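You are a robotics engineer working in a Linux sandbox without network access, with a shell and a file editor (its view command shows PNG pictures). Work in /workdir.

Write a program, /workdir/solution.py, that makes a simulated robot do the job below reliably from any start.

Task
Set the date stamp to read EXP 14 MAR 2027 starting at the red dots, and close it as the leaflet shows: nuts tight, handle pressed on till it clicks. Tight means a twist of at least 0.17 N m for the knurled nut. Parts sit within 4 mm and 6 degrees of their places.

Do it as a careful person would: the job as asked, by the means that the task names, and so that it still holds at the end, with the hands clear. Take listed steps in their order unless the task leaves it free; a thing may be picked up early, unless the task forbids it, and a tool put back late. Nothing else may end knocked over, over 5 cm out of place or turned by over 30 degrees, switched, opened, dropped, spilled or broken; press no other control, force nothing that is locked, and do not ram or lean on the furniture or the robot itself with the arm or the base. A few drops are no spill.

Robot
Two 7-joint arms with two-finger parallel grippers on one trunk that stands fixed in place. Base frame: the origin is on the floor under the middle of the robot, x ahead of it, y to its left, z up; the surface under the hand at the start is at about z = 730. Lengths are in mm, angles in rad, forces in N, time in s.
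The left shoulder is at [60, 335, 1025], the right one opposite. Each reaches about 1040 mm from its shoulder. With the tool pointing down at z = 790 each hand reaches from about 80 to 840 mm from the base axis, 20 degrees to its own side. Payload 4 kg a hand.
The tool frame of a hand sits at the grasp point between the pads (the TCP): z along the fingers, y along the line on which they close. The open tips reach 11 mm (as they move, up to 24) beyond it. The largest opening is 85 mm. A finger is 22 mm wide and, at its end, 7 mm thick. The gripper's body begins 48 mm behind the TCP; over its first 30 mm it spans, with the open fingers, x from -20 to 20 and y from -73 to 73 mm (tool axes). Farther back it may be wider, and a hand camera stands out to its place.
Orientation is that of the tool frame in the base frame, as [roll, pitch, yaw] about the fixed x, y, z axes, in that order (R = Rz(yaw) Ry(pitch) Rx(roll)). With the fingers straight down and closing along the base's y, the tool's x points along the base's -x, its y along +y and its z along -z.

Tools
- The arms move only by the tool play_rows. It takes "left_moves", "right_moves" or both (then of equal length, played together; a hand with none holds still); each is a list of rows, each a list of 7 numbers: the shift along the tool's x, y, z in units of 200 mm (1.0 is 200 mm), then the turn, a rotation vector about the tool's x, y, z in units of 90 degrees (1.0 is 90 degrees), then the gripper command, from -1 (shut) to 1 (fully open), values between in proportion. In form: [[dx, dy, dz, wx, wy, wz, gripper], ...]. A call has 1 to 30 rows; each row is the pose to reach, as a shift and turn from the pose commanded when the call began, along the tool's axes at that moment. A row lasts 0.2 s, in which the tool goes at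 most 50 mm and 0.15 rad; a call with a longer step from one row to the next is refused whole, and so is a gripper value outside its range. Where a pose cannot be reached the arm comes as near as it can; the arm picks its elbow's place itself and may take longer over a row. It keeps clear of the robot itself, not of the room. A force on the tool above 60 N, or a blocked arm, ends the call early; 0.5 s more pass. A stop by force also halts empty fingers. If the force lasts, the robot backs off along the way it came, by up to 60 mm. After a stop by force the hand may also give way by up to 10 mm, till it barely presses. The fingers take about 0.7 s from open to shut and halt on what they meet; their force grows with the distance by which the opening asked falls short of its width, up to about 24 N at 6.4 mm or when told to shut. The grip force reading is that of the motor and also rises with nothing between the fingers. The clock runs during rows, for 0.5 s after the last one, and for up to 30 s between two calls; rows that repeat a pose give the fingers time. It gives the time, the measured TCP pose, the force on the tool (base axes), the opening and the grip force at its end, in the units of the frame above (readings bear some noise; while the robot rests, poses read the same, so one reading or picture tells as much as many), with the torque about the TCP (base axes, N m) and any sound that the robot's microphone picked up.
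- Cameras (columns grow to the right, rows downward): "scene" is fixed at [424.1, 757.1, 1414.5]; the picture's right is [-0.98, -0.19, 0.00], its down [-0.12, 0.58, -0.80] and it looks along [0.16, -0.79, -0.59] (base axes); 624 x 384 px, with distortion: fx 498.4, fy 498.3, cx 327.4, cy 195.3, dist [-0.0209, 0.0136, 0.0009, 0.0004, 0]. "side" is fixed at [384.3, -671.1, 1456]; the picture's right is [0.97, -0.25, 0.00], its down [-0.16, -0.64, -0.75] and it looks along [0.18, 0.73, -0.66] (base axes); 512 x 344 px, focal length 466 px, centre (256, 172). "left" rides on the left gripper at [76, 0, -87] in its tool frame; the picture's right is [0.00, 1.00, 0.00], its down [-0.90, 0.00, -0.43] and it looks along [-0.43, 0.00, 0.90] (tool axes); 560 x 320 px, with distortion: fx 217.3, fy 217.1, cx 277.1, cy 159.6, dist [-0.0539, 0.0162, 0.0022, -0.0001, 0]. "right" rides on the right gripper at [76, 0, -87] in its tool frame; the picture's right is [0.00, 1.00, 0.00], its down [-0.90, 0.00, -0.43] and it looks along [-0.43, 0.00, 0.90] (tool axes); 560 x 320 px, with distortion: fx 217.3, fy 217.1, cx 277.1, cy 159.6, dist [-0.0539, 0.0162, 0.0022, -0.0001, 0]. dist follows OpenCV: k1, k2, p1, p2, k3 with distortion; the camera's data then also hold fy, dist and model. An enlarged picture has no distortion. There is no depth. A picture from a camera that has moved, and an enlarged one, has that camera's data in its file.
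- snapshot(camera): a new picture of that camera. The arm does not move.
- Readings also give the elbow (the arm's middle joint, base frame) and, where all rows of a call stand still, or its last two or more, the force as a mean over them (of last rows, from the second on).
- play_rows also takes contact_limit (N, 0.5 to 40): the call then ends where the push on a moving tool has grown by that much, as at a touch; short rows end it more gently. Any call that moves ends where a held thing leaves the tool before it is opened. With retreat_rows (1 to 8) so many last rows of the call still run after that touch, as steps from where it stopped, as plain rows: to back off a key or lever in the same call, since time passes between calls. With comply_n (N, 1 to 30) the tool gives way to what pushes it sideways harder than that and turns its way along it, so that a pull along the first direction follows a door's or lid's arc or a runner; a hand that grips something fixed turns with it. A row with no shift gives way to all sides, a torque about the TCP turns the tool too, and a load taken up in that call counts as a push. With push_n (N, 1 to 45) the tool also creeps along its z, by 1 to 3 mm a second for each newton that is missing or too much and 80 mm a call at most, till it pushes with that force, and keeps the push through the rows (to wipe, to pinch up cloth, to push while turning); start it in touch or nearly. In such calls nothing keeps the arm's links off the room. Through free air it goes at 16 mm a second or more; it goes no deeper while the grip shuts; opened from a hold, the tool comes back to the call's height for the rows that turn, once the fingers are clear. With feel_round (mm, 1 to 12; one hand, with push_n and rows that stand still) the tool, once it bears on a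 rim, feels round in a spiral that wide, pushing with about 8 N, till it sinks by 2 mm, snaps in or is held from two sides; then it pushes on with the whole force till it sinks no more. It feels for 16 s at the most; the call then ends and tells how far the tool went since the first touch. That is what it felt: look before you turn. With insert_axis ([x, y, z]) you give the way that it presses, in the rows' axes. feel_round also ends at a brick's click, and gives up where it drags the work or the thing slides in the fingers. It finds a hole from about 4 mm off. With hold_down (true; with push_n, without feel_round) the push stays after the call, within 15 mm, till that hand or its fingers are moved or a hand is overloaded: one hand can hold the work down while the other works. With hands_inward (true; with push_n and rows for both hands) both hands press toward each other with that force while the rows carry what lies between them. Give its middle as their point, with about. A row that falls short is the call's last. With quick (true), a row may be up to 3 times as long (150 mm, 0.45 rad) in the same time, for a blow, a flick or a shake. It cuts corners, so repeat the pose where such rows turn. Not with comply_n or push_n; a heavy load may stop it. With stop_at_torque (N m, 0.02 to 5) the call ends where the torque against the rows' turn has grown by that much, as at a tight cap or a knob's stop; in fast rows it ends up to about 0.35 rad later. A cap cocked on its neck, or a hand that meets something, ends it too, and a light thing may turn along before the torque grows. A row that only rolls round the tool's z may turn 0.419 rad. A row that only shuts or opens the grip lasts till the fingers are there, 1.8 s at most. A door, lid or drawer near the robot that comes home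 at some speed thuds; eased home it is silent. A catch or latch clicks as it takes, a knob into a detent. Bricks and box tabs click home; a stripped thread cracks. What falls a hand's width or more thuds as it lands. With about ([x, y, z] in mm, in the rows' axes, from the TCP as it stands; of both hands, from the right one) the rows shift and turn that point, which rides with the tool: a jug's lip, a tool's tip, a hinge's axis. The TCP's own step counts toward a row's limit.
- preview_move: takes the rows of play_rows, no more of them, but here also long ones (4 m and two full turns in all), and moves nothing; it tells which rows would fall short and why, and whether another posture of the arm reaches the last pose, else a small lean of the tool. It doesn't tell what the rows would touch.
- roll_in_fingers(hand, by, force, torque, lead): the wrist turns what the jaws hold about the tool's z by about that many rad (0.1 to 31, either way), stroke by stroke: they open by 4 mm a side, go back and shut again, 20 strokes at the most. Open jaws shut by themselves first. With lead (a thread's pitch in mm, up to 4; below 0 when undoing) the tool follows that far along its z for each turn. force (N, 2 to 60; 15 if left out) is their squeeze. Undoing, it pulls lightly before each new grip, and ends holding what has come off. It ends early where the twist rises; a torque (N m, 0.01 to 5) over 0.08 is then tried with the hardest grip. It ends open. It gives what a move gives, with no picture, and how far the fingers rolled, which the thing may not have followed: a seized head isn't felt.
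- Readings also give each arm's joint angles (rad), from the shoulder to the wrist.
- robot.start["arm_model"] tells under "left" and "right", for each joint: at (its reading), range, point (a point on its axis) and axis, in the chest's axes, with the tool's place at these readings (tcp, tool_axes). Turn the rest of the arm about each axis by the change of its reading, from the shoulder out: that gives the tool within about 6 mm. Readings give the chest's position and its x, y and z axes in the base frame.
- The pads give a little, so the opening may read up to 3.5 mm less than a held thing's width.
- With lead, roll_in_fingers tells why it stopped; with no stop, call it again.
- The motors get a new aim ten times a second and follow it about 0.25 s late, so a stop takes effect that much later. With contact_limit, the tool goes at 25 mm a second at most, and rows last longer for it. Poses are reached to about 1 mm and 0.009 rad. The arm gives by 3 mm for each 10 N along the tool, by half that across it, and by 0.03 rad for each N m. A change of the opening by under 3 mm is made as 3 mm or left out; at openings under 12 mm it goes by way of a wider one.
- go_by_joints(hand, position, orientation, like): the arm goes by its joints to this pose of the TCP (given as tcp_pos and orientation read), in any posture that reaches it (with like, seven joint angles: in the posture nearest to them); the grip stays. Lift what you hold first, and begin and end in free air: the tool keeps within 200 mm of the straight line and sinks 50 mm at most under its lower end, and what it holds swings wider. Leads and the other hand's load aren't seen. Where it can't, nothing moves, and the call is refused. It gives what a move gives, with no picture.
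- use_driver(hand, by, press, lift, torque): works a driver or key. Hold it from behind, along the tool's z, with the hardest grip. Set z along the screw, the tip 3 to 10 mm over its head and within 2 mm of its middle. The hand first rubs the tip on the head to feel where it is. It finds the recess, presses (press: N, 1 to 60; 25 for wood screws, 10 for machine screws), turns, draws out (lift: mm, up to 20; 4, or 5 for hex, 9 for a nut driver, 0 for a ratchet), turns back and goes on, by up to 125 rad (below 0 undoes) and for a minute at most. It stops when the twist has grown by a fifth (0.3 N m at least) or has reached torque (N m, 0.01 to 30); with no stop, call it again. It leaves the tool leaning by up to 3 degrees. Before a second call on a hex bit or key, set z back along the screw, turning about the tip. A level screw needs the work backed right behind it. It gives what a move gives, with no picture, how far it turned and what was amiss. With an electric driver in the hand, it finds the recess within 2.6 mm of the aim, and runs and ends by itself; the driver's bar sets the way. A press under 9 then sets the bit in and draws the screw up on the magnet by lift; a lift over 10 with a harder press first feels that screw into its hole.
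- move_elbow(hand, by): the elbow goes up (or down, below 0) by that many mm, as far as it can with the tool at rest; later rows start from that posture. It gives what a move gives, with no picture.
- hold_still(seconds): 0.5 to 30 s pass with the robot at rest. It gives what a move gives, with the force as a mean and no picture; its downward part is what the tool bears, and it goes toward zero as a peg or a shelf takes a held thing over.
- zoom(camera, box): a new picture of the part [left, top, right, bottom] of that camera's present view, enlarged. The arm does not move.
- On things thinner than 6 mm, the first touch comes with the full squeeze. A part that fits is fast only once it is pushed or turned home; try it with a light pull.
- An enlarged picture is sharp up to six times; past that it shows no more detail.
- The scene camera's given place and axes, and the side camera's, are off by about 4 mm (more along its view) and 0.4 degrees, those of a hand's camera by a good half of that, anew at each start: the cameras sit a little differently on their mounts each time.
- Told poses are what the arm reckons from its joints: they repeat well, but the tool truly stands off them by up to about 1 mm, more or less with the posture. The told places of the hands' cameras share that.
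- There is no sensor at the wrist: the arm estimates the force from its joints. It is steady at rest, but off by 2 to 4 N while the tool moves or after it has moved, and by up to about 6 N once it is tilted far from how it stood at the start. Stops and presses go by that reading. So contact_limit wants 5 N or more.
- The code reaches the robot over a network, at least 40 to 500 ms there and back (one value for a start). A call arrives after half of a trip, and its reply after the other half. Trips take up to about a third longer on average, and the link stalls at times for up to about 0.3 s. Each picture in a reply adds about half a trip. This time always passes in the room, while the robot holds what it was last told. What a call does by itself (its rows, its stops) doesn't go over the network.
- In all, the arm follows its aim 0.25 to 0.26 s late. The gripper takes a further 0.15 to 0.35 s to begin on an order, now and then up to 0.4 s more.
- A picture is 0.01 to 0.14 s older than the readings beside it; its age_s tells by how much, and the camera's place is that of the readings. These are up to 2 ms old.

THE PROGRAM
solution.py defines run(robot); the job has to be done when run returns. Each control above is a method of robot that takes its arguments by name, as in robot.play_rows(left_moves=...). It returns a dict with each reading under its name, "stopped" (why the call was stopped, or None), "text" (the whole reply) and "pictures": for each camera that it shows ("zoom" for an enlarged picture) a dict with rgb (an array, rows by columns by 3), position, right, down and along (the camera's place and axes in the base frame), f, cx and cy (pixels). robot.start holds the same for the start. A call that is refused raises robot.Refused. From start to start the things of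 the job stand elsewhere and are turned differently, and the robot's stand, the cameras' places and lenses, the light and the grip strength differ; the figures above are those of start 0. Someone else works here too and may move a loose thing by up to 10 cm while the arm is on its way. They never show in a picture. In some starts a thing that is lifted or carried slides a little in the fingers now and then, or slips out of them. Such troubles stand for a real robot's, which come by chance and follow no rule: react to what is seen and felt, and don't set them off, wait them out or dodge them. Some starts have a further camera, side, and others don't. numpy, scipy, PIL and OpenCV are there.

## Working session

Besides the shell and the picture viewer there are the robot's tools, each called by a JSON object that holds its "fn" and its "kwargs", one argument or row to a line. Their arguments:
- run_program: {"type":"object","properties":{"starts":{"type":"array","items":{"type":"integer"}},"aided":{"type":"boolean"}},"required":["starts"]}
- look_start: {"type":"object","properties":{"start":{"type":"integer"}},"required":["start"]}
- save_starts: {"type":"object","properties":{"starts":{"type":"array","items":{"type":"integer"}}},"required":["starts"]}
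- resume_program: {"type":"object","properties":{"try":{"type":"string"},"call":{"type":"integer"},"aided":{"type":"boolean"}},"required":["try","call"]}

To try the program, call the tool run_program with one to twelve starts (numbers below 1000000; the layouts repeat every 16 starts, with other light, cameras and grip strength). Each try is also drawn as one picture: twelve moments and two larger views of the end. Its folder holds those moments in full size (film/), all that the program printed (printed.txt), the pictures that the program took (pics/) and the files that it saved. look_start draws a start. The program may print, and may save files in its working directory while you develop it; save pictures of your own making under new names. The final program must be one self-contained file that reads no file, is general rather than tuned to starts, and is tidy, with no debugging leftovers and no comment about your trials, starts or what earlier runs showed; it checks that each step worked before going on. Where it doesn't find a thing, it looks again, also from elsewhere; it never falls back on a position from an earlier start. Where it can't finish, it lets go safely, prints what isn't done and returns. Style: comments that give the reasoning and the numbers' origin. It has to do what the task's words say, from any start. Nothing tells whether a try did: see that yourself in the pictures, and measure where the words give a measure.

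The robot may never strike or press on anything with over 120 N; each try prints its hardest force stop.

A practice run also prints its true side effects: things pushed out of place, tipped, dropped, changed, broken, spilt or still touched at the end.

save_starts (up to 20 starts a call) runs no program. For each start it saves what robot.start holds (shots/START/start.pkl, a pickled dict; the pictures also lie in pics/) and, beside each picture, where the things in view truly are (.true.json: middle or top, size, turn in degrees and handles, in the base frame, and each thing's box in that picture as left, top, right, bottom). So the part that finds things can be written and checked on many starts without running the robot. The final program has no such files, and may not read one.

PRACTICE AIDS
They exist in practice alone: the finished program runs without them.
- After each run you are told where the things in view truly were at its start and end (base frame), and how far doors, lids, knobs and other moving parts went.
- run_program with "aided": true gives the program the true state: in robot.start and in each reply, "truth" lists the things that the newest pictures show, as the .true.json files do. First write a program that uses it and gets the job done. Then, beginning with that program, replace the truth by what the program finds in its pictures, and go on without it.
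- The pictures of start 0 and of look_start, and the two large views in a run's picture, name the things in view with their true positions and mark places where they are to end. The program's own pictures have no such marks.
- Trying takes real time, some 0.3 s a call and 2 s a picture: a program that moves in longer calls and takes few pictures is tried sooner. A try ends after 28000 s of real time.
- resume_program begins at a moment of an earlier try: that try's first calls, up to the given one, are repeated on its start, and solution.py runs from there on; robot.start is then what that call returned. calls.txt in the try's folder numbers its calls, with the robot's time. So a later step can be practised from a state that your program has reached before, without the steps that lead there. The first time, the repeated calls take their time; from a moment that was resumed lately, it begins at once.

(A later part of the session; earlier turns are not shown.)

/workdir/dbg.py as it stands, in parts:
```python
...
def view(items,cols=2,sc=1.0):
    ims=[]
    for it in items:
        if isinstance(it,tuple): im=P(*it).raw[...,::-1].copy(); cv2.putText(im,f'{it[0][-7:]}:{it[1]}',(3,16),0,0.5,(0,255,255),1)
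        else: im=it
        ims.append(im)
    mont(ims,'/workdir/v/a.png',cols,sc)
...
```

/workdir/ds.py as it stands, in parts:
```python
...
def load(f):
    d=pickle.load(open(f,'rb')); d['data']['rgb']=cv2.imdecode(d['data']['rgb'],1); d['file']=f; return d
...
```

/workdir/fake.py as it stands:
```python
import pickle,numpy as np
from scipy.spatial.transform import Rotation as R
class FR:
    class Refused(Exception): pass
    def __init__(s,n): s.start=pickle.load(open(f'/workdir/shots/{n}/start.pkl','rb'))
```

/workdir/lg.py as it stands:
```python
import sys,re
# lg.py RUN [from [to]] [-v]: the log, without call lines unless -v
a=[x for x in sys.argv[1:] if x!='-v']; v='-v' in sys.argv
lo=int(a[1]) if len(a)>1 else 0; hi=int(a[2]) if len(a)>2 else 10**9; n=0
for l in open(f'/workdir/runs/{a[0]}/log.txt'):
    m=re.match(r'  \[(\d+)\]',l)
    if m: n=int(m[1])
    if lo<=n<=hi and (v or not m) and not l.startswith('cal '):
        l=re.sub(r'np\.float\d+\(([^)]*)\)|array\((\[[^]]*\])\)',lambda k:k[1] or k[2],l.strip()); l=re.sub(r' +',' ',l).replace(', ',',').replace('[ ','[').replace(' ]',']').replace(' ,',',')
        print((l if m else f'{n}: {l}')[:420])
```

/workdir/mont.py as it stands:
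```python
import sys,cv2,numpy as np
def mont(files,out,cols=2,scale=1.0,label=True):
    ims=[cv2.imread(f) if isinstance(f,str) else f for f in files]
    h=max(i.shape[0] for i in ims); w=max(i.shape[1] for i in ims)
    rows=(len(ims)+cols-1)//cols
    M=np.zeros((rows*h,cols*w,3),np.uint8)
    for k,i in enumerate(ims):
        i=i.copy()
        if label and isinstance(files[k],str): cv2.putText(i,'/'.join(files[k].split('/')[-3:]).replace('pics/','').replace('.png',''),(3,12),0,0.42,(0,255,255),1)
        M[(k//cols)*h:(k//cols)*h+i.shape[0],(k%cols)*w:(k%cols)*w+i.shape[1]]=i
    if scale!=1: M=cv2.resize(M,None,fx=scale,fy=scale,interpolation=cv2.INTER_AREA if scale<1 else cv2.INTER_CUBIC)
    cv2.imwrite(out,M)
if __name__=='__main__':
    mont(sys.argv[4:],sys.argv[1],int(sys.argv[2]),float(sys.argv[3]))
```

```bash
cd /workdir && for s in 45 37 33 20 23 30 40; do echo "== $s"; grep "^probe" runs/020_start$s/log.txt | sed 's/the twist.*//; s/probe //' | awk '$2=="rows"{print; next}{printf "%s|", $0}' | cut -c1-400; done; grep -l crack runs/020*/log.txt; grep -h "heard" runs/020*/log.txt | sed 's/.*heard/heard/' | sort | uniq -c
```

```text
== 45
94.0 0.1 95.0 312 108.0 |-94.0 0.1 96.0 132 -53.0 |94.0 0.2 108.0 2 107.0 |-94.0 0.2 -53.0 161 153.0 |94.0 0.3 107.0 1 107.0 |-94.0 0.3 152.0 23 145.0 |94.0 0.3 107.0 2 107.0 |-94.0 0.3 145.0 1 133.0 |94.0 0.4 107.0 2 107.0 |-94.0 0.4 134.0 17 107.0 |94.0 rows 30.8 107.0 0.1 -0.07 0.06@107.0 0.23@107.0 0.36@106.0 0.32@106.0 0.19@106.0 0.24@106.0 -0.03 106.0
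-94.0 rows 30.8 106.0 0.04 0.03 0.3@103.0 0.23@103.0 0.11@102.0 0.02@102.0 -0.01@102.0 0.19@101.0 0.02 101.0
94.0 rows 30.7 106.0 -0.01 0.08 0.06@106.0 0.1@106.0 0.38@105.0 0.37@105.0 0.36@105.0 0.2@105.0 -0.03 105.0
-94.0 rows 31.0 101.0 0.01 0.09 0.35@96.0 0.5@92.0 0.43@92.0 0.26@92.0 0.17@92.0 0.25@92.0 -0.02 92.0
== 37
94.0 0.1 16.0 312 24.0 |-94.0 0.1 10.0 144 -136.0 |94.0 0.2 24.0 2 17.0 |-94.0 0.2 -136.0 45 177.0 |94.0 0.3 17.0 2 17.0 |-94.0 0.3 177.0 171 18.0 |94.0 0.3 17.0 2 17.0 |-94.0 0.3 19.0 2 10.0 |94.0 0.4 17.0 2 17.0 |-94.0 0.4 10.0 2 6.0 |94.0 rows 39.8 17.0 0.29 0.25 0.66@16.0 0.72@16.0 0.57@16.0 0.47@15.0 0.37@15.0 0.3@15.0 0.13 15.0
-94.0 rows 39.6 5.0 0.1 0.22 0.24@5.0 0.59@5.0 0.56@5.0 0.54@5.0 0.5@5.0 0.37@5.0 0.1 5.0
94.0 rows 39.4 15.0 0.17 0.01 0.57@15.0 0.67@15.0 0.57@15.0 0.43@15.0 0.37@15.0 0.27@15.0 0.07 15.0
-94.0 rows 39.4 5.0 0.09 0.06 0.31@5.0 0.67@5.0 0.55@5.0 0.77@5.0 0.5@5.0 0.39@5.0 0.09 5.0
== 33
94.0 0.1 152.0 341 163.0 |-94.0 0.1 -100.0 128 117.0 |94.0 0.2 163.0 2 162.0 |-94.0 0.2 117.0 152 -40.0 |94.0 0.3 162.0 11 161.0 |-94.0 0.3 -40.0 26 -76.0 |94.0 0.3 161.0 11 161.0 |-94.0 0.3 -76.0 23 -79.0 |94.0 0.4 162.0 240 159.0 |-94.0 0.4 -80.0 61 -101.0 |94.0 rows 34.6 160.0 0.03 0.04 0.14@160.0 0.32@159.0 0.42@159.0 0.38@159.0 0.37@159.0 0.28@159.0 0.11 159.0
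-94.0 rows 35.0 -101.0 0.03 0.11 0.12@-101.0 0.04@-101.0 0.6@-102.0 0.53@-102.0 0.54@-102.0 0.36@-101.0 0.15 -101.0
94.0 rows 34.6 159.0 0.17 0.08 0.15@159.0 0.33@159.0 0.46@159.0 0.33@159.0 0.23@159.0 0.16@159.0 -0.04 159.0
-94.0 rows 35.1 -101.0 0.11 0.2 0.19@-101.0 0.21@-101.0 0.56@-102.0 0.52@-102.0 0.48@-102.0 0.21@-101.0 -0.01 -101.0
== 20
94.0 0.1 -98.0 351 -97.0 |-94.0 0.1 74.0 127 -60.0 |94.0 0.2 -97.0 1 -98.0 |-94.0 0.2 -60.0 160 143.0 |94.0 0.3 -99.0 2 -99.0 |-94.0 0.3 143.0 20 123.0 |94.0 0.3 -99.0 2 -99.0 |-94.0 0.3 123.0 2 109.0 |94.0 0.4 -99.0 2 -100.0 |-94.0 0.4 109.0 2 95.0 |94.0 rows 42.8 -99.0 -0.01 -0.04 0.39@-100.0 0.3@-100.0 0.39@-100.0 0.3@-100.0 0.12@-100.0 -0.13@-100.0 -0.09 -100.0
-94.0 rows 42.6 94.0 -0.07 -0.12 0.12@94.0 0.01@94.0 0.31@94.0 0.26@89.0 0.36@83.0 0.29@78.0 -0.07 78.0
94.0 rows 42.5 -100.0 -0.03 -0.05 0.49@-100.0 0.39@-101.0 0.12@-101.0 0.16@-101.0 0.11@-101.0 -0.07@-101.0 -0.03 -100.0
-94.0 rows 42.8 78.0 0.07 0.12 0.41@74.0 0.42@74.0 0.34@74.0 0.11@74.0 0.14@74.0 0.17@74.0 -0.04 74.0
== 23
94.0 0.1 21.0 312 36.0 |-94.0 0.1 -24.0 122 -162.0 |94.0 0.2 36.0 16 37.0 |-94.0 0.2 -161.0 144 44.0 |94.0 0.3 37.0 17 36.0 |-94.0 0.3 43.0 2 37.0 |94.0 0.3 36.0 17 36.0 |-94.0 0.3 37.0 21 22.0 |94.0 0.4 36.0 21 36.0 |-94.0 0.4 22.0 87 -30.0 |94.0 rows 34.0 36.0 -0.04 -0.04 0.18@36.0 0.07@36.0 0.06@36.0 0.43@36.0 0.41@35.0 0.15@35.0 -0.11 35.0
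-94.0 rows 33.6 -30.0 -0.02 -0.11 0.01@-30.0 0.34@-30.0 0.01@-30.0 -0.09@-30.0 0.03@-30.0 -0.03@-30.0 -0.08 -30.0
94.0 rows 33.8 36.0 -0.06 -0.07 0.13@35.0 0.1@35.0 0.02@35.0 0.42@35.0 0.31@35.0 0.29@35.0 -0.03 35.0
-94.0 rows 34.0 -30.0 -0.13 -0.24 0.01@-30.0 0.16@-30.0 -0.06@-30.0 0.13@-30.0 -0.07@-30.0 -0.06@-30.0 -0.2 -30.0
== 30
94.0 0.1 -46.0 341 -35.0 |-94.0 0.1 -170.0 129 48.0 |94.0 0.2 -35.0 0 -35.0 |-94.0 0.2 48.0 152 -108.0 |94.0 0.3 -35.0 162 -36.0 |-94.0 0.3 -109.0 22 -115.0 |94.0 0.3 -36.0 22 -36.0 |-94.0 0.3 -116.0 75 -143.0 |94.0 0.4 -36.0 207 -36.0 |-94.0 0.4 -142.0 373 -156.0 |94.0 rows 25.5 -36.0 0.02 0.02 0.2@-37.0 0.13@-37.0 0.09@-36.0 0.0@-37.0 0.36@-37.0 0.36@-37.0 0.0 -37.0
-94.0 rows 26.0 -156.0 0.08 0.01 0.26@-157.0 0.14@-157.0 0.05@-157.0 0.15@-157.0 0.11@-157.0 0.14@-157.0 -0.05 -157.0
94.0 rows 25.9 -37.0 0.0 0.05 0.28@-37.0 0.21@-37.0 0.14@-37.0 0.06@-37.0 0.24@-37.0 0.39@-37.0 0.04 -37.0
-94.0 rows 25.7 -157.0 -0.06 -0.16 0.24@-158.0 0.18@-158.0 0.23@-159.0 0.15@-159.0 0.06@-159.0 -0.02@-159.0 -0.07 -159.0
== 40
94.0 0.1 125.0 312 133.0 |-94.0 0.1 -158.0 123 61.0 |94.0 0.2 133.0 2 132.0 |-94.0 0.2 61.0 155 -96.0 |94.0 0.3 133.0 52 132.0 |-94.0 0.3 -97.0 2 -101.0 |94.0 0.3 132.0 1 132.0 |-94.0 0.3 -101.0 1 -107.0 |94.0 0.4 132.0 52 131.0 |-94.0 0.4 -107.0 31 -131.0 |94.0 rows 30.6 132.0 -0.04 -0.09 0.3@131.0 0.33@131.0 0.32@131.0 0.12@131.0 0.03@131.0 0.25@131.0 -0.1 131.0
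-94.0 rows 30.9 -131.0 0.14 0.17 0.46@-134.0 0.5@-139.0 0.35@-144.0 0.31@-150.0 0.44@-155.0 0.36@-156.0 -0.03 -156.0
94.0 rows 30.4 131.0 0.17 0.05 0.37@131.0 0.3@131.0 0.22@131.0 0.25@131.0 0.01@131.0 0.44@131.0 0.11 131.0
-94.0 rows 30.4 -156.0 0.01 -0.05 0.4@-156.0 0.3@-156.0 0.2@-156.0 0.22@-156.0 0.45@-156.0 0.44@-156.0 0.06 -156.0
      2 heard: snap
      1 heard: thud stopped (left hand): the held thing left the tool; the commanded pose is now the measured one
      1 heard: thud stopped (right hand): the held thing left the tool; the commanded pose is now the measured one
```

```bash
cd /workdir && for s in 40 43 33 30; do echo "== $s"; python3 lg.py 020_start$s -v | tail -n 19 | cut -c1-190; done
```

```text
== 40
[928] 2117.1 play_rows right {'contact_limit': 8.0} p[696.5,-25.6,877.3] F[-1.1,1.2,0.5] T[-0.09,-0.24,0.05] w34.8 g30.6
[929] 2118.7 play_rows right {'contact_limit': 8.0} p[697.0,-25.6,875.3] F[-1.1,1.4,1.9] T[0.01,-0.37,-0.08] w34.8 g31.0 stopped in row 5 (right hand): the force on the tool changed by as mu
929: seat [-0. 0.28 15.9] [1.2 2.1 0.]
[930] 2119.5 play_rows right p[696.9,-25.5,881.5] F[-1.7,0.3,0.5] T[0.18,-0.43,-0.07] w34.8 g30.3
[931] 2120.5 play_rows right {'contact_limit': 8.0} p[692.0,-23.2,877.1] F[-1.2,0.7,-0.2] T[0.09,-0.37,0.1] w34.8 g30.8
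[932] 2122.5 play_rows right {'contact_limit': 8.0} p[692.0,-24.1,858.5] F[-2.3,0.5,1.9] T[-0.05,0.01,0.17] w34.4 g31.0
932: seat [0.88 -0.56 -0.9] [-1.2 -2.1 0.]
[933] 2123.9 play_rows right p[693.4,-23.3,858.8] F[-1.2,1.5,1.3] T[-0.08,-0.28,-0.01] w43.9 g0.0
[934] 2125.1 play_rows right p[691.3,-24.9,908.0] F[-1.4,0.6,0.3] T[-0.08,-0.33,0.16] w43.9 g0.1
934: == done 16 at call 934
[935] 2126.7 play_rows right p[691.6,-24.8,908.5] F[-1.2,0.7,0.9] T[-0.13,-0.31,0.15] w0.0 g24.1
[936] 2127.8 go_by_joints right p[694.3,-25.8,905.4] F[-1.2,-0.2,1.9] T[0.05,-0.24,0.26] w0.0 g25.1
936: over right (0,0,95.5) 2
[937] picture right f365.6
937: local [0.52 -0.51 0.] 0.83
[938] 2129.2 play_rows right p[694.3,-25.4,888.9] F[-0.8,1.2,1.8] T[-0.19,-0.14,-0.04] w0.0 g24.4
[939] 2131.2 play_rows right {'contact_limit': 8.0} p[694.2,-25.7,874.5] F[-2.1,0.3,0.8] T[0.02,-0.31,0.18] w0.0 g25.7
[940] 2132.6 play_rows right p[694.9,-26.2,905.2] F[-0.6,1.8,0.4] T[0.0,-0.06,-0.16] w0.0 g24.6
[941] 2136.2 go_by_joints right p[369.5,-400.7,1170.2] F[-0.4,0.0,1.9] T[0.14,-0.11,-0.11] w0.0 g25.2
== 43
[727] 1551.1 play_rows left {'contact_limit': 8.0} p[576.6,46.6,878.7] F[-0.4,0.5,2.2] T[-0.14,-0.04,0.02] w35.3 g33.6
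[728] 1552.6 play_rows left {'contact_limit': 8.0} p[576.7,46.3,876.3] F[2.0,0.6,0.3] T[0.08,0.36,-0.05] w35.3 g33.7 stopped in row 5 (left hand): the force on the tool changed by as much as
728: seat [-1.00e-02 -1.10e-01 1.61e+01] [1.2 2.1 0.]
[729] 1553.4 play_rows left p[576.8,46.6,882.4] F[0.9,0.4,0.4] T[0.09,0.23,-0.18] w35.3 g34.7
[730] 1554.3 play_rows left {'contact_limit': 8.0} p[574.2,41.6,878.7] F[1.4,0.9,1.3] T[-0.03,0.37,0.0] w35.3 g34.3
[731] 1556.3 play_rows left {'contact_limit': 8.0} p[573.6,42.6,859.4] F[1.1,1.4,3.0] T[-0.02,0.33,0.04] w35.3 g33.4
731: seat [-0.7 0.34 -0.8] [-1.2 -2.1 0.]
[732] 1557.6 play_rows left p[573.6,42.5,858.3] F[0.9,2.0,1.7] T[-0.18,0.14,0.09] w44.3 g0.1
[733] 1559.5 play_rows left p[574.0,42.6,908.0] F[0.6,1.7,1.1] T[-0.22,0.18,-0.11] w44.3 g0.1
733: == done 16 at call 733
[734] 1561.0 play_rows left p[574.0,42.6,908.0] F[0.6,1.7,1.1] T[-0.22,0.19,-0.11] w0.0 g26.4
[735] 1561.9 go_by_joints left p[574.7,45.6,906.1] F[1.3,1.1,1.0] T[-0.14,0.23,-0.03] w0.0 g25.5
735: over left (0,0,95.5) 0
[736] picture left f372.1
736: local [0.38 -0.11 0.] 0.74
[737] 1562.8 play_rows left p[575.7,45.9,888.3] F[1.0,-0.4,1.0] T[0.04,0.37,-0.09] w0.0 g26.0
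[738] 1564.7 play_rows left {'contact_limit': 8.0} p[575.5,45.8,876.2] F[0.4,0.7,-0.3] T[0.01,0.07,-0.05] w0.0 g25.8
[739] 1565.9 play_rows left p[575.1,45.6,906.3] F[1.3,0.7,-0.3] T[-0.02,0.35,-0.11] w0.0 g25.7
[740] 1569.0 go_by_joints left p[369.1,399.9,1169.2] F[1.1,2.1,1.5] T[-0.27,0.24,-0.05] w0.0 g25.5
== 33
[843] 1881.1 play_rows left {'contact_limit': 8.0} p[696.1,76.2,877.0] F[2.7,0.3,0.7] T[-0.21,0.33,0.03] w35.3 g33.6
[844] 1882.8 play_rows left {'contact_limit': 8.0} p[697.1,75.8,874.6] F[1.0,0.1,0.8] T[-0.12,0.12,-0.01] w35.3 g33.9 stopped in row 5 (left hand): the force on the tool changed by as much a
844: seat [0.81 0.67 16.3] [-1.2 2.1 0.]
[845] 1883.8 play_rows left p[696.3,76.6,880.9] F[1.1,1.3,-0.4] T[-0.26,0.14,0.01] w35.3 g34.0
[846] 1884.9 play_rows left {'contact_limit': 8.0} p[692.3,74.4,876.8] F[1.8,0.6,0.8] T[-0.16,0.27,0.12] w35.3 g34.1
[847] 1886.8 play_rows left {'contact_limit': 8.0} p[692.4,73.8,858.5] F[-1.7,1.5,5.0] T[-0.41,-0.04,0.1] w35.3 g33.8
847: seat [0.43 0.13 0.2] [1.2 -2.1 0.]
[848] 1888.4 play_rows left p[691.9,73.7,856.3] F[2.5,-0.1,1.4] T[-0.08,0.2,0.01] w44.5 g0.0
[849] 1889.6 play_rows left p[692.0,73.5,906.1] F[2.5,1.5,-0.8] T[-0.3,0.28,0.05] w44.5 g0.0
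849: == done 16 at call 849
[850] 1891.2 play_rows left p[692.0,74.1,907.0] F[3.1,0.0,0.4] T[0.02,0.32,0.13] w0.0 g27.5
[851] 1892.3 go_by_joints left p[694.7,74.5,905.2] F[2.8,-0.2,0.9] T[-0.08,0.24,0.04] w0.0 g27.7
851: over left (0,0,95.5) 0
[852] picture left f372.0
852: local [0.38 0.38 0.] 0.75
[853] 1893.3 play_rows left p[695.3,75.6,888.5] F[2.4,0.5,1.8] T[-0.12,0.32,0.11] w0.0 g27.1
[854] 1895.4 play_rows left {'contact_limit': 8.0} p[695.0,74.8,873.7] F[2.1,-0.9,2.3] T[-0.02,0.12,0.16] w0.0 g27.4
[855] 1896.8 play_rows left p[695.4,74.9,905.9] F[1.9,-0.6,0.3] T[-0.01,0.19,0.06] w0.0 g27.1
[856] 1900.3 go_by_joints left p[369.5,399.9,1169.6] F[2.2,0.3,1.0] T[-0.13,0.31,0.05] w0.0 g27.3
== 30
[2597] 6535.6 play_rows left {'contact_limit': 8.0} p[696.0,73.7,877.8] F[-0.3,0.3,-2.1] T[0.01,-0.06,-0.17] w35.1 g25.7
[2598] 6537.4 play_rows left {'contact_limit': 8.0} p[696.1,73.8,875.2] F[1.3,-0.5,-1.5] T[0.13,0.21,-0.2] w35.1 g25.4 stopped in row 5 (left hand): the force on the tool changed by as much 
2598: seat [0.14 0.51 16.29] [1.2 2.1 0.]
[2599] 6538.5 play_rows left p[694.9,73.8,880.7] F[-0.5,-0.3,-4.0] T[0.13,-0.07,-0.15] w35.1 g25.5
[2600] 6539.7 play_rows left {'contact_limit': 8.0} p[690.9,76.6,877.3] F[1.3,-0.6,-1.6] T[0.12,0.16,-0.21] w35.1 g25.6
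[2601] 6541.9 play_rows left {'contact_limit': 8.0} p[692.0,76.4,858.7] F[0.8,0.4,-1.8] T[-0.08,0.18,-0.05] w35.1 g25.2
2601: seat [-0.07 0.57 -0.21] [-1.2 -2.1 0.]
[2602] 6543.6 play_rows left p[691.9,76.4,857.7] F[-0.2,0.4,-1.7] T[-0.05,-0.01,-0.07] w44.3 g0.5
[2603] 6545.1 play_rows left p[692.1,75.9,908.2] F[-0.1,1.2,-2.9] T[-0.28,-0.14,-0.01] w44.3 g0.0
2603: == done 16 at call 2603
[2604] 6547.0 play_rows left p[692.4,76.0,908.1] F[-0.2,-1.4,-2.2] T[0.13,-0.14,0.07] w0.0 g19.5
[2605] 6548.6 go_by_joints left p[695.5,75.6,906.1] F[-0.9,-0.9,-2.2] T[0.25,-0.21,-0.05] w0.0 g19.0
2605: over left (0,0,95.5) 0
[2606] picture left f372.1
2606: local [0.36 -0.3 0.] 0.88
[2607] 6550.4 play_rows left p[696.1,74.7,889.0] F[2.4,-0.3,-1.0] T[0.05,0.48,-0.21] w0.0 g18.9
[2608] 6552.7 play_rows left {'contact_limit': 8.0} p[696.2,75.5,874.8] F[0.4,0.5,-2.7] T[-0.29,0.17,-0.1] w0.0 g18.9
[2609] 6554.4 play_rows left p[695.3,74.8,905.7] F[1.4,0.1,-2.6] T[-0.07,0.3,-0.21] w0.0 g19.0
[2610] 6558.2 go_by_joints left p[369.3,399.6,1170.7] F[1.8,-1.8,-1.4] T[0.23,0.21,0.08] w0.0 g19.0
```

```bash
cd /workdir && for s in 40 43 33 30 45 20 44 42 37 23; do echo "== $s"; python3 lg.py 020_start$s | awk '/== done 15/{f=1} f' | grep -v "stock\|seen\|views" | sed 's/^[0-9]*: //' | tr '\n' '|' | cut -c1-900; echo; done; for s in 16 19 22 24; do echo "== $s"; python3 lg.py 019_start$s | awk '/== done 15/{f=1} f' | grep  "held\|local\|seat\|pressed" | sed 's/^[0-9]*: //' | tr '\n' '|' | cut -c1-500; echo; done
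```

```text
== 40
== done 15 at call 842|pick handle right [757.6 -255. 758.7] [758.3 -233. 780.9] [-92. 6.] 52.0 [-19.7 0. 24.2] 1.0|put [535. -65.6 758.7] [90. 6.]|held ([-0.45,-0.26,-0.],[0.,0.,0.],0.81)|pick handle right [535.1 -66. 758.7] [536.6 -95.6 778.4] [93. 29.] 52.0 [-16.5 0. 31.6] 1.0|put [534.4 94.4 777.5] [-45. 55.]|refused it found no way there; nothing moved|refused it found no way there; nothing moved|refused it found no way there; nothing moved|refused it found no way there; nothing moved|refused it found no way there; nothing moved|refused it found no way there; nothing moved|put [534.4 94.4 777.5] [135. 55.]|refused it found no way there; nothing moved|refused it found no way there; nothing moved|refused it found no way there; nothing moved|refused it found no way there; nothing moved|put [534.4 94.4 777.5] [-75. 55.]|refused it found no way there; nothing moved|refused it found no wa

== 43
== done 15 at call 646|pick handle left [793.4 113.6 759.4] [790.5 114.6 772.5] [9. 13.] 85.0 [-13.2 -2.8 0.] 0.4|put [454.7 -114.1 759.4] [91. 13.]|held ([-1.1,-0.76,-0.08],[0.,0.,0.],0.79)|pick handle right [455.9 -115.1 759.4] [485.6 -114.3 779.2] [-179. 29.] 52.0 [-16.5 0. 31.6] 1.0|put [395. 106. 778.2] [-60. 55.]|held ([4.16,-0.81,-0.],[0.,0.,0.],0.69)|pick handle left [396.5 105.7 778.2] [396.5 105.7 814.9] [-36. 0.] 52.0 [-0. 0. 36.7] 1.0|held ([0.32,-0.68,0.],[0.,0.,0.],0.67)|local [-0.05 -0.25 0.] 0.63|seat [0.1 -0.73 16.1] [0. 0. 0.]|seat [-0.3 -0.03 16.1] [1.2 0. 0.]|seat [0.3 -0.84 16.4] [-1.2 0. 0.]|seat [1.6 -0.37 16.2] [0.6 1. 0.]|seat [0.2 -0.3 16.3] [-0.6 -1. 0.]|seat [0.3 0.53 16.4] [-0.6 1. 0.]|seat [0.4 0.21 16.4] [0.6 -1. 0.]|seat [0.6 -0.03 16.4] [2.4 0. 0.]|seat [0.5 -0.04 16.3] [-2.4 0. 0.]|seat [-1.00e-02 -1.10e-01 1.61e+01] [1.2 2.1 0.]|seat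 [-0.7 0.34 -0.8] [-

== 33
== done 15 at call 756|pick handle right [703.1 -162.6 758.3] [721.4 -174.8 780.5] [146. 6.] 52.0 [-19.7 0. 24.2] 1.0|put [554.5 -4.6 758.3] [90. 6.]|held ([1.53,0.99,0.],[0.,0.,0.],0.82)|pick handle right [553.6 -6.9 758.3] [553.4 -36.6 778.] [90. 29.] 52.0 [-16.5 0. 31.6] 1.0|put [535.2 195.4 777.1] [150. 55.]|held ([1.03,0.9,-0.],[0.,0.,0.],0.81)|pick handle left [534.8 195.4 777.1] [534.8 195.4 813.8] [-10. 0.] 52.0 [-0. 0. 36.7] 1.0|held ([-1.14,0.45,-0.],[0.,0.,0.],0.77)|local [0.39 -0.15 0.] 0.86|seat [-0.18 0.05 16.3] [0. 0. 0.]|seat [-0.68 0.25 16.4] [1.2 0. 0.]|seat [0.92 0.05 16.3] [-1.2 0. 0.]|seat [0.32 0.21 16.2] [0.6 1. 0.]|seat [0.63 0.19 16.5] [-0.6 -1. 0.]|seat [0.12 0.71 16.6] [-0.6 1. 0.]|seat [0.02 0.79 16.8] [0.6 -1. 0.]|seat [0.32 0.16 16.5] [2.4 0. 0.]|seat [0.02 0.64 16.4] [-2.4 0. 0.]|seat [0.11 0.57 16.3] [1.2 2.1 0.]|seat [-0.07 0.22 16.5] [-1.2 -2.1 0.]|seat 

== 30
== done 15 at call 2511|pick handle right [724. -160.3 758.8] [734.5 -146.3 783.5] [-127. 6.] 52.0 [-22.7 0. 20.] 1.0|put [555.7 -4.8 758.8] [90. 6.]|held ([-0.29,0.61,-0.],[0.,0.,0.],0.81)|pick handle right [555.3 -7.6 758.8] [556.2 -37.3 778.6] [92. 29.] 52.0 [-16.5 0. 31.6] 1.0|put [535.3 195.1 777.6] [150. 55.]|refused it found no way there; nothing moved|refused it found no way there; nothing moved|put [535.3 195.1 777.6] [-60. 55.]|refused it found no way there; nothing moved|refused it found no way there; nothing moved|refused it found no way there; nothing moved|refused it found no way there; nothing moved|put [535.3 195.1 777.6] [-180. 55.]|refused it found no way there; nothing moved|held ([1.9,1.32,-0.],[0.,0.,0.],0.83)|pick handle left [535.4 195.6 777.6] [535.4 195.6 814.3] [-9. 0.] 52.0 [-0. 0. 36.7] 1.0|held ([-2.04,-0.58,0.],[0.,0.,0.],0.78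)|local [0.15 -0.24 0.] 0.85|sea

== 45
== done 15 at call 643|pick handle right [738.1 -298.5 758.5] [730.7 -327.2 778.3] [75. 29.] 52.0 [-16.5 0. 31.6] 1.0|put [554.7 -5.6 777.3] [120. 55.]|held ([3.29,-0.02,-0.],[0.,0.,0.],0.71)|pick handle right [553.3 -4. 777.3] [553.3 -4. 814.] [31. 0.] 52.0 [-0. 0. 36.7] 1.0|held ([-1.23,-0.69,-0.],[0.,0.,0.],0.84)|local [0.11 0.31 0.] 0.87|seat [-0.71 0.35 16.2] [0. 0. 0.]|seat [-0.41 0.55 16.3] [1.2 0. 0.]|seat [0.19 0.35 16.2] [-1.2 0. 0.]|seat [-1.00e-02 1.10e-01 1.63e+01] [0.6 1. 0.]|seat [-0.51 -0.71 16.3] [-0.6 -1. 0.]|seat [-1.0e-02 5.1e-01 1.6e+01] [-0.6 1. 0.]|seat [-0.11 -0.41 16.1] [0.6 -1. 0.]|seat [0.39 0.35 16.3] [2.4 0. 0.]|seat [-1.11 0.65 16.2] [-2.4 0. 0.]|seat [0.49 1.37 15.8] [1.2 2.1 0.]|seat [-0.41 0.33 16.3] [-1.2 -2.1 0.]|seat [-0.71 0.28 15.9] [-1.2 2.1 0.]|seat [-0.41 0.13 16.5] [1.2 -2.1 0.]|MISSED the handle does not go into its place|put [554.7 -5.6 777.3] 

== 20
== done 15 at call 670|pick handle left [739.6 100.1 759.5] [751.5 87.3 784.2] [133. 6.] 52.0 [-22.7 0. 20.] 1.0|put [455.4 -114.8 759.5] [-180. 6.]|held ([-0.02,0.23,0.],[0.,0.,0.],0.75)|pick handle right [459. -116.6 759.5] [488.7 -115.9 779.3] [-179. 29.] 52.0 [-16.5 0. 31.6] 1.0|put [395.3 105.2 778.3] [-60. 55.]|held ([1.98,0.47,0.],[0.,0.,0.],0.8)|pick handle left [396.1 106.5 778.3] [396.1 106.5 815.] [-40. 0.] 52.0 [-0. 0. 36.7] 1.0|held ([-0.32,-0.59,-0.],[0.,0.,0.],0.73)|local [-0.13 -0.35 0.] 0.52|seat [0.26 -0.2 16.1] [0. 0. 0.]|seat [0.26 -0.5 16.2] [1.2 0. 0.]|seat [0.76 0.7 16.4] [-1.2 0. 0.]|seat [-0.04 -0.34 16.3] [0.6 1. 0.]|seat [0.66 -0.36 16.5] [-0.6 -1. 0.]|seat [-0.04 -0.34 16.6] [-0.6 1. 0.]|seat [0.16 -0.96 16.4] [0.6 -1. 0.]|seat [0.56 0.2 16.6] [2.4 0. 0.]|seat [0.26 -0.6 16.8] [-2.4 0. 0.]|seat [-0.04 0.02 16.8] [1.2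 2.1 0.]|seat [0.66 0.58 16.7] [-1.2 -2.1 0.

== 44
== done 15 at call 604|pick handle right [465.8 -107. 758.1] [495.4 -107.5 777.8] [179. 29.] 52.0 [-16.5 0. 31.6] 1.0|put [385.4 -166.7 776.9] [45. 55.]|held None|pick handle right [384. -168.2 776.9] [384. -168.2 813.6] [25. 0.] 52.0 [-0. 0. 36.7] 1.0|held ([-0.85,0.77,0.],[0.,0.,0.],0.79)|local [0.04 -0.04 0.] 0.61|seat [0.14 -0.45 16.3] [0. 0. 0.]|seat [0.84 0.54 1.3] [1.2 0. 0.]|== done 16 at call 644|over right (0,0,95.5) 0|local [-0.44 0.56 0.] 0.68|

== 42
== done 15 at call 641|pick handle right [738.5 -135.4 758.4] [749.8 -148.8 783.] [130. 6.] 52.0 [-22.7 0. 20.] 1.0|put [555. -14.9 758.4] [90. 6.]|held ([1.97,0.38,-0.],[0.,0.,0.],0.73)|pick handle right [555.1 -16.2 758.4] [556. -45.9 778.1] [92. 29.] 52.0 [-16.5 0. 31.6] 1.0|put [534.4 145.1 777.2] [150. 55.]|refused it found no way there; nothing moved|refused it found no way there; nothing moved|put [534.4 145.1 777.2] [-60. 55.]|refused it found no way there; nothing moved|refused it found no way there; nothing moved|refused it found no way there; nothing moved|refused it found no way there; nothing moved|put [534.4 145.1 777.2] [-180. 55.]|refused it found no way there; nothing moved|refused it found no way there; nothing moved|put [534.4 145.1 777.2] [-90. 55.]|refused it found no way there; nothing moved|refused it found no way there; nothing moved|put [534.4 145.1 777.2] [-150.

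== 37
== done 15 at call 688|pick handle left [710.4 -238.1 759.1] [681. -234.1 778.9] [-8. 29.] 52.0 [-16.5 0. 31.6] 1.0|put [534.7 -65.5 777.9] [-120. 55.]|refused it found no way there; nothing moved|refused it found no way there; nothing moved|refused it found no way there; nothing moved|put [534.7 -65.5 777.9] [45. 55.]|held ([4.57,-0.45,0.],[0.,0.,0.],0.73)|pick handle right [536.2 -63.4 777.9] [535.2 -64.1 814.6] [35. 4.] 52.0 [1.2 0. 36.6] 1.0|held ([0.51,0.42,0.],[0.,0.,0.],0.74)|local [0.37 0.37 0.] 0.88|seat [-0.09 0.18 1.79] [0. 0. 0.]|== done 16 at call 731|over right (0,0,95.5) 2|local [0.17 0.63 0.] 0.84|

== 23
== done 15 at call 656|pick handle right [750.4 -260. 758.9] [736.3 -286.1 778.7] [62. 29.] 52.0 [-16.5 0. 31.6] 1.0|put [574.5 -65.3 777.7] [-45. 55.]|refused it found no way there; nothing moved|put [574.5 -65.3 777.7] [105. 55.]|MISSED the handle left the fingers|pick handle right [724.5 -237.5 758.9] [740.9 -252.2 781.1] [138. 6.] 52.0 [-19.7 0. 24.2] 1.0|put [574.5 -65.3 758.9] [90. 6.]|held ([-1.82,0.44,0.],[0.,0.,0.],0.81)|pick handle right [573.6 -67.9 758.9] [574.2 -97.6 778.7] [91. 29.] 52.0 [-16.5 0. 31.6] 1.0|put [533.8 94.5 777.7] [-45. 55.]|refused it found no way there; nothing moved|refused it found no way there; nothing moved|refused it found no way there; nothing moved|refused it found no way there; nothing moved|refused it found no way there; nothing moved|refused it found no way there; nothing moved|put [533.8 94.5 777.7] [135. 55.]|refused it found no way there; noth

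== 16
held ([0.06,1.36,-0.],[0.,0.,0.],0.79)|held ([1.42,-0.53,0.],[0.,0.,0.],0.73)|held ([0.03,0.27,0.],[0.,0.,0.],0.76)|local [0.05 -0.24 -0.] 0.83|seat [0.35 0.3 1.4] [0. 0. 0.]|local [0.49 -0.53 -0.] 0.89|pressed 15 -0.0|pressed 25 -0.7|

== 19
held ([0.9,-0.11,-0.],[0.,0.,0.],0.84)|held ([-0.44,-0.25,0.],[0.,0.,0.],0.7)|local [0.2 -0.41 -0.] 0.63|seat [0.92 0.3 16.1] [0. 0. 0.]|seat [0.52 0.29 1.3] [1.2 0. 0.]|local [0.28 -0.35 -0.] 0.62|pressed 15 -0.3|pressed 25 -1.2|

== 22
held ([0.54,0.84,0.],[0.,0.,0.],0.83)|held ([1.27,0.15,0.],[0.,0.,0.],0.78)|held ([0.03,-0.41,0.],[0.,0.,0.],0.78)|local [1.65 -0.59 -0.] 0.73|seat [-0.4 -0.25 1.9] [0. 0. 0.]|local [1.85 -0.59 -0.] 0.6|pressed 15 1.0|pressed 25 -0.1|

== 24
held ([-2.41,0.58,0.],[0.,0.,0.],0.81)|held ([2.99,0.8,-0.],[0.,0.,0.],0.84)|held ([0.33,-0.2,0.],[0.,0.,0.],0.76)|local [0.43 -0.97 0.] 0.88|seat [0.15 0.04 1.9] [0. 0. 0.]|local [0.26 -1. 0.] 0.9|pressed 15 0.3|pressed 25 -0.7|
```

```bash
cd /workdir && cat dbg.py; python3 lg.py 020_start43 696 722 -v | cut -c1-150; python3 - <<'E'
import pickle,glob
for n in (695,698,700,701):
    for f in glob.glob(f'runs/020_start43/p{n:04d}.pkl'):
        d=pickle.load(open(f,'rb'))
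        print(n,[t for t in (d['truth'] or []) if 'handle' in t['name'] or 'plate' in t['name']])
E
```

```text
import ds,lib,cv2,numpy as np
from lib import *
from mont import mont
np.set_printoptions(suppress=True,precision=2,linewidth=170)
def P(r,n): return ds.pic(ds.load(f'/workdir/runs/{r}/p{n:04d}.pkl'))
def show(p,edges,t,reach=1.5,hiders=(),crop=None,up=3):
    pts,found,across=p.match(edges,t,reach,hiders); im=cv2.resize(p.raw[...,::-1],None,fx=up,fy=up,interpolation=cv2.INTER_CUBIC)
    px=p.pixels(carry(t,pts))
    for a,b in zip(px,found):
        cv2.circle(im,tuple(np.rint((a+.5)*up-.5).astype(int).tolist()),1,(255,255,0),-1); cv2.circle(im,tuple(np.rint((b+.5)*up-.5).astype(int).tolist()),1,(0,0,255),-1)
    if crop:
        c=(p.pixels(at(t))*up).astype(int); h=int(crop*p.scale(at(t))*up); im=cv2.copyMakeBorder(im,h,h,h,h,0)[c[1]:c[1]+2*h,c[0]:c[0]+2*h]; im=cv2.resize(im,(400,400),interpolation=cv2.INTER_AREA)
    return im
def resid(p,edges,t,reach=1.5,hiders=()):
    """mean offset, in mm in the part's own axes, of found edge per straight edge"""
    pts,found,across=p.match(edges,t,reach,hiders); m=((p.pixels(carry(t,pts))-found)*across).sum(1)
    return pts,m
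import fake,glob
def job(run,k=None):
    n=int(run.split('start')[1])%16
    f=sorted(glob.glob(f'/workdir/runs/{run}/ck*.pkl'))[-1] if k is None else f'/workdir/runs/{run}/ck{k:02d}.pkl'
    j,done=restore(fake.FR(n),f); return j,done
def view(items,cols=2,sc=1.0):
    ims=[]
    for it in items:
        if isinstance(it,tuple): im=P(*it).raw[...,::-1].copy(); cv2.putText(im,f'{it[0][-7:]}:{it[1]}',(3,16),0,0.5,(0,255,255),1)
        else: im=it
        ims.append(im)
    mont(ims,'/workdir/v/a.png',cols,sc)
def crop(p,point,mm=45,px=200,im=None):
    im=p.raw[...,::-1] if im is None else im
    c=p.pixels(np.array(point,float)).astype(int); h=int(mm*p.scale(np.array(point,float)))
    return cv2.resize(cv2.copyMakeBorder(np.ascontiguousarray(im),h,h,h,h,0)[c[1]:c[1]+2*h,c[0]:c[0]+2*h],(px,px),interpolation=cv2.INTER_CUBIC)
[696] picture left f656.6
696: held ([0.32,-0.68,0.],[0.,0.,0.],0.67)
[697] picture left f459.1
697: local [-0.05 -0.25 0.] 0.63
[698] 1523.0 play_rows left {'contact_limit': 8.0} p[575.5,44.8,889.7] F[1.0,1.1,0.7] T[-0.08,0.24,0.03] w35.3 g33.5
[699] 1523.8 play_rows left {'contact_limit': 8.0} p[575.9,44.8,884.0] F[0.8,-0.2,0.9] T[0.25,0.24,0.08] w35.3 g33.6
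[700] 1524.5 play_rows left {'contact_limit': 8.0} p[575.4,43.6,879.4] F[-0.2,0.2,1.2] T[0.09,0.05,0.08] w35.3 g34.3
[701] 1526.0 play_rows left {'contact_limit': 8.0} p[575.6,43.6,876.3] F[1.5,0.8,1.2] T[-0.14,0.25,0.1] w35.3 g33.3 stopped in row 5 (left hand): the 
701: seat [0.1 -0.73 16.1] [0. 0. 0.]
[702] 1526.8 play_rows left p[575.2,44.0,882.6] F[1.5,1.0,1.0] T[-0.11,0.41,-0.12] w35.3 g34.1
[703] 1527.5 play_rows left {'contact_limit': 8.0} p[577.4,44.1,878.3] F[2.3,1.4,-0.4] T[-0.19,0.38,0.06] w35.3 g34.0
[704] 1528.8 play_rows left {'contact_limit': 8.0} p[576.4,44.3,876.3] F[1.9,0.2,1.2] T[0.07,0.4,-0.01] w35.3 g33.9 stopped in row 4 (left hand): the 
704: seat [-0.3 -0.03 16.1] [1.2 0. 0.]
[705] 1529.5 play_rows left p[576.8,44.4,882.2] F[0.3,-0.1,0.1] T[0.04,0.04,-0.21] w35.3 g33.8
[706] 1530.3 play_rows left {'contact_limit': 8.0} p[574.7,43.8,879.4] F[1.0,1.8,0.5] T[-0.26,0.16,-0.07] w35.3 g33.8
[707] 1531.7 play_rows left {'contact_limit': 8.0} p[574.6,43.5,876.6] F[1.6,1.3,1.2] T[-0.19,0.14,-0.08] w35.3 g33.7 stopped in row 5 (left hand): th
707: seat [0.3 -0.84 16.4] [-1.2 0. 0.]
[708] 1532.5 play_rows left p[573.5,44.4,882.0] F[0.1,0.1,-0.5] T[0.11,0.1,-0.12] w35.3 g33.9
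[709] 1533.2 play_rows left {'contact_limit': 8.0} p[577.2,45.4,879.4] F[0.1,-0.4,0.1] T[0.01,0.01,-0.09] w35.3 g33.7
[710] 1534.7 play_rows left {'contact_limit': 8.0} p[577.7,45.0,876.4] F[0.1,1.4,1.1] T[-0.03,0.04,-0.02] w35.3 g34.0 stopped in row 5 (left hand): th
710: seat [1.6 -0.37 16.2] [0.6 1. 0.]
[711] 1535.4 play_rows left p[577.1,45.2,882.2] F[0.2,1.3,-1.4] T[-0.13,0.1,-0.25] w35.3 g33.8
[712] 1536.2 play_rows left {'contact_limit': 8.0} p[574.2,42.7,878.9] F[1.3,-0.5,1.0] T[0.21,0.46,-0.06] w35.3 g33.9
[713] 1537.6 play_rows left {'contact_limit': 8.0} p[575.1,43.0,876.5] F[1.2,2.0,2.4] T[-0.11,0.3,-0.05] w35.3 g34.2 stopped in row 4 (left hand): the
713: seat [0.2 -0.3 16.3] [-0.6 -1. 0.]
[714] 1538.3 play_rows left p[574.7,43.2,882.2] F[0.2,1.8,0.6] T[-0.2,0.14,-0.27] w35.3 g33.5
[715] 1539.1 play_rows left {'contact_limit': 8.0} p[575.5,45.8,879.0] F[0.9,1.5,2.0] T[-0.24,0.04,-0.09] w35.3 g33.7
[716] 1540.5 play_rows left {'contact_limit': 8.0} p[575.2,45.9,876.6] F[0.6,1.2,1.7] T[-0.02,0.06,0.01] w35.3 g34.1 stopped in row 5 (left hand): the
716: seat [0.3 0.53 16.4] [-0.6 1. 0.]
[717] 1541.3 play_rows left p[574.7,45.6,882.5] F[0.0,0.8,-0.2] T[0.03,0.04,-0.03] w35.3 g33.3
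[718] 1542.2 play_rows left {'contact_limit': 8.0} p[576.3,43.3,879.0] F[1.7,-0.1,1.0] T[0.13,0.39,-0.07] w35.3 g33.5
[719] 1543.5 play_rows left {'contact_limit': 8.0} p[576.5,43.5,876.6] F[-0.6,0.0,0.9] T[0.13,-0.01,-0.04] w35.3 g34.3 stopped in row 4 (left hand): t
719: seat [0.4 0.21 16.4] [0.6 -1. 0.]
[720] 1544.3 play_rows left p[576.0,43.2,882.0] F[0.7,-0.3,0.4] T[0.16,0.23,-0.11] w35.3 g33.6
[721] 1545.0 play_rows left {'contact_limit': 8.0} p[578.3,45.2,879.0] F[0.4,0.9,1.0] T[-0.07,0.1,-0.02] w35.3 g34.1
[722] 1546.6 play_rows left {'contact_limit': 8.0} p[578.5,44.3,876.6] F[-0.6,0.5,1.2] T[-0.08,-0.1,-0.07] w35.3 g33.9 stopped in row 5 (left hand): t
722: seat [0.6 -0.03 16.4] [2.4 0. 0.]
```

```bash
cd /workdir && python3 lg.py 020_start43 680 697 -v | cut -c1-170; python3 - <<'E'
from dbg import *
import pickle
for n in range(686,698):
    for f in glob.glob(f'runs/020_start43/p{n:04d}.pkl'):
        d=pickle.load(open(f,'rb'))
        print(n,d['truth'] and [t for t in d['truth'] if 'handle' in t['name']])
view([('020_start43',n) for n in (690,693,696,697) if glob.glob(f'runs/020_start43/p{n:04d}.pkl')],2)
E
```

```text
[680] 1496.1 play_rows right {'contact_limit': 8.0} p[404.7,88.6,807.0] F[0.3,0.0,4.1] T[0.09,0.01,0.45] w35.3 g34.3
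[681] 1498.0 play_rows right p[404.8,88.5,807.0] F[1.0,0.2,-0.5] T[0.09,-0.1,0.45] w52.9 g0.0
[682] 1499.2 play_rows right p[412.1,73.7,846.0] F[1.3,0.4,-0.5] T[0.1,0.02,0.43] w52.9 g0.0
[683] 1502.9 go_by_joints right p[369.5,62.6,941.3] F[-0.2,-0.4,-1.1] T[0.25,-0.25,0.18] w52.9 g0.2
[684] picture right f465.8
684: stock handle[397,106,778]/0:0.80
684: pick handle left [396.5 105.7 778.2] [396.5 105.7 814.9] [-36. 0.] 52.0 [-0. 0. 36.7] 1.0
[685] 1504.9 play_rows left p[369.6,400.2,1169.7] F[0.7,1.3,0.4] T[-0.13,0.23,-0.16] w51.8 g0.0
[686] 1508.6 go_by_joints right p[370.2,-400.3,1169.8] F[-0.1,0.2,-0.4] T[0.05,-0.03,0.13] w52.9 g0.0
[687] 1512.7 go_by_joints left p[396.6,106.4,865.1] F[1.1,0.6,1.5] T[0.08,0.24,-0.1] w51.8 g0.0
[688] picture left f861.6
688: seen ([-0.04,0.72,0.],3.39,0.76)
[689] 1514.0 play_rows left p[396.4,106.5,834.4] F[-0.2,0.8,1.2] T[-0.03,0.05,-0.03] w51.8 g0.0
[690] 1515.3 play_rows left {'contact_limit': 8.0} p[396.4,106.4,815.4] F[1.0,-0.3,1.4] T[0.09,0.31,0.08] w51.8 g0.0
[691] picture left f656.6
691: seen ([-0.36,0.54,0.],-0.19,0.69)
[692] 1517.1 play_rows left p[396.6,106.3,815.7] F[1.2,-0.4,1.8] T[0.06,0.38,0.06] w35.3 g34.0
[693] picture left f656.6
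[694] 1518.7 play_rows left p[396.8,106.3,865.8] F[1.5,1.0,0.1] T[-0.01,0.35,-0.26] w35.3 g33.1
[695] 1521.4 go_by_joints left p[575.1,45.3,909.9] F[-0.3,1.0,0.7] T[-0.15,0.16,-0.13] w35.3 g34.0
[696] picture left f656.6
696: held ([0.32,-0.68,0.],[0.,0.,0.],0.67)
[697] picture left f459.1
697: local [-0.05 -0.25 0.] 0.63
688 [{'name': 'stamp handle', 'centre': [396.0, 106.0, 776.0], 'size': [36.0, 36.0, 69.0], 'yaw': -49.0, 'tilt': 0, 'foot_top_z': [742.0, 811.0]}]
691 [{'name': 'stamp handle', 'centre': [396.0, 106.0, 776.0], 'size': [36.0, 36.0, 69.0], 'yaw': -49.0, 'tilt': 0, 'foot_top_z': [742.0, 811.0]}]
693 [{'name': 'stamp handle', 'centre': [397.0, 106.0, 777.0], 'size': [36.0, 36.0, 69.0], 'yaw': -49.0, 'tilt': 1, 'foot_top_z': [742.0, 811.0]}]
696 [{'name': 'stamp handle', 'centre': [575.0, 45.0, 871.0], 'size': [36.0, 36.0, 69.0], 'yaw': -43.0, 'tilt': 1, 'foot_top_z': [836.0, 906.0]}]
697 [{'name': 'stamp handle', 'centre': [575.0, 45.0, 871.0], 'size': [36.0, 36.0, 69.0], 'yaw': -43.0, 'tilt': 1, 'foot_top_z': [836.0, 906.0]}]
```

```bash
cd /workdir && python3 - <<'E'
from dbg import *
view([('020_start43',n) for n in (691,693,696,697)],2)
E
```

```text
(no output)
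```

View /workdir/v/a.png

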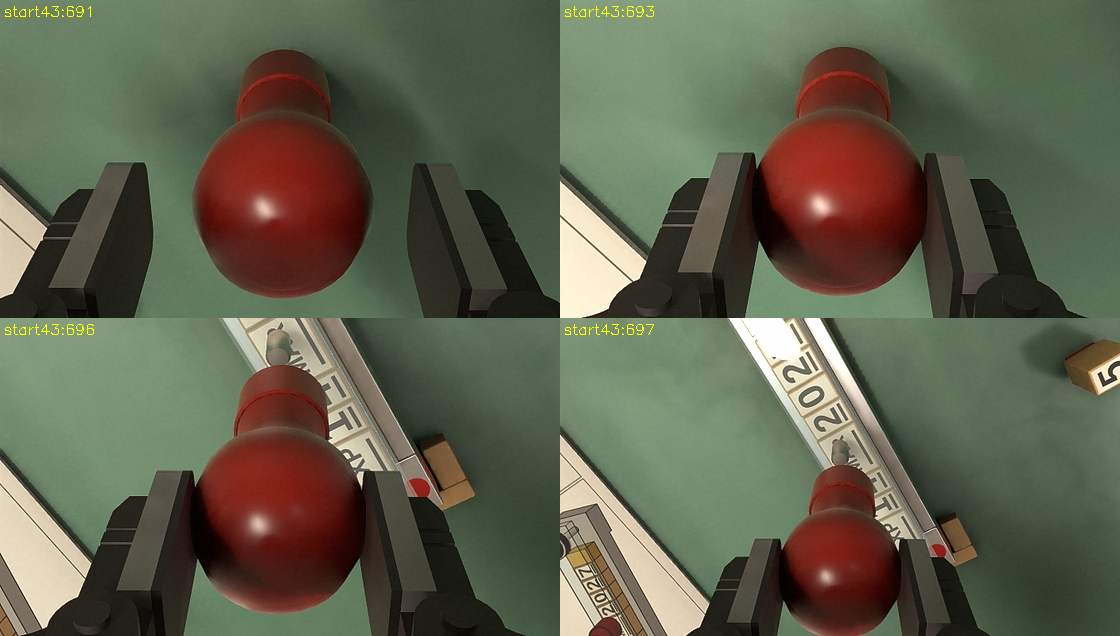

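```bash
cd /workdir && ls runs/020_start43/ | grep -v "^p0\|^ck" ; ls runs/020_start43/film runs/020_start43/pics | head -40
```

```text
calls.txt
film
film.png
log.txt
pics
printed.txt
solution.py
runs/020_start43/film:
00_0s.png
01_47s.png
02_90s.png
03_142s.png
04_211s.png
05_317s.png
06_446s.png
07_631s.png
08_924s.png
09_1157s.png
10_1373s.png
11_1569s.png

runs/020_start43/pics:
000_left.json
000_left.png
000_right.json
000_right.png
000_scene.json
000_scene.png
000_side.json
000_side.png
008_zoom.json
008_zoom.png
011_zoom.json
011_zoom.png
012_zoom.json
012_zoom.png
013_zoom.json
013_zoom.png
016_zoom.json
016_zoom.png
017_zoom.json
017_zoom.png
018_zoom.json
018_zoom.png
021_zoom.json
021_zoom.png
022_zoom.json
```

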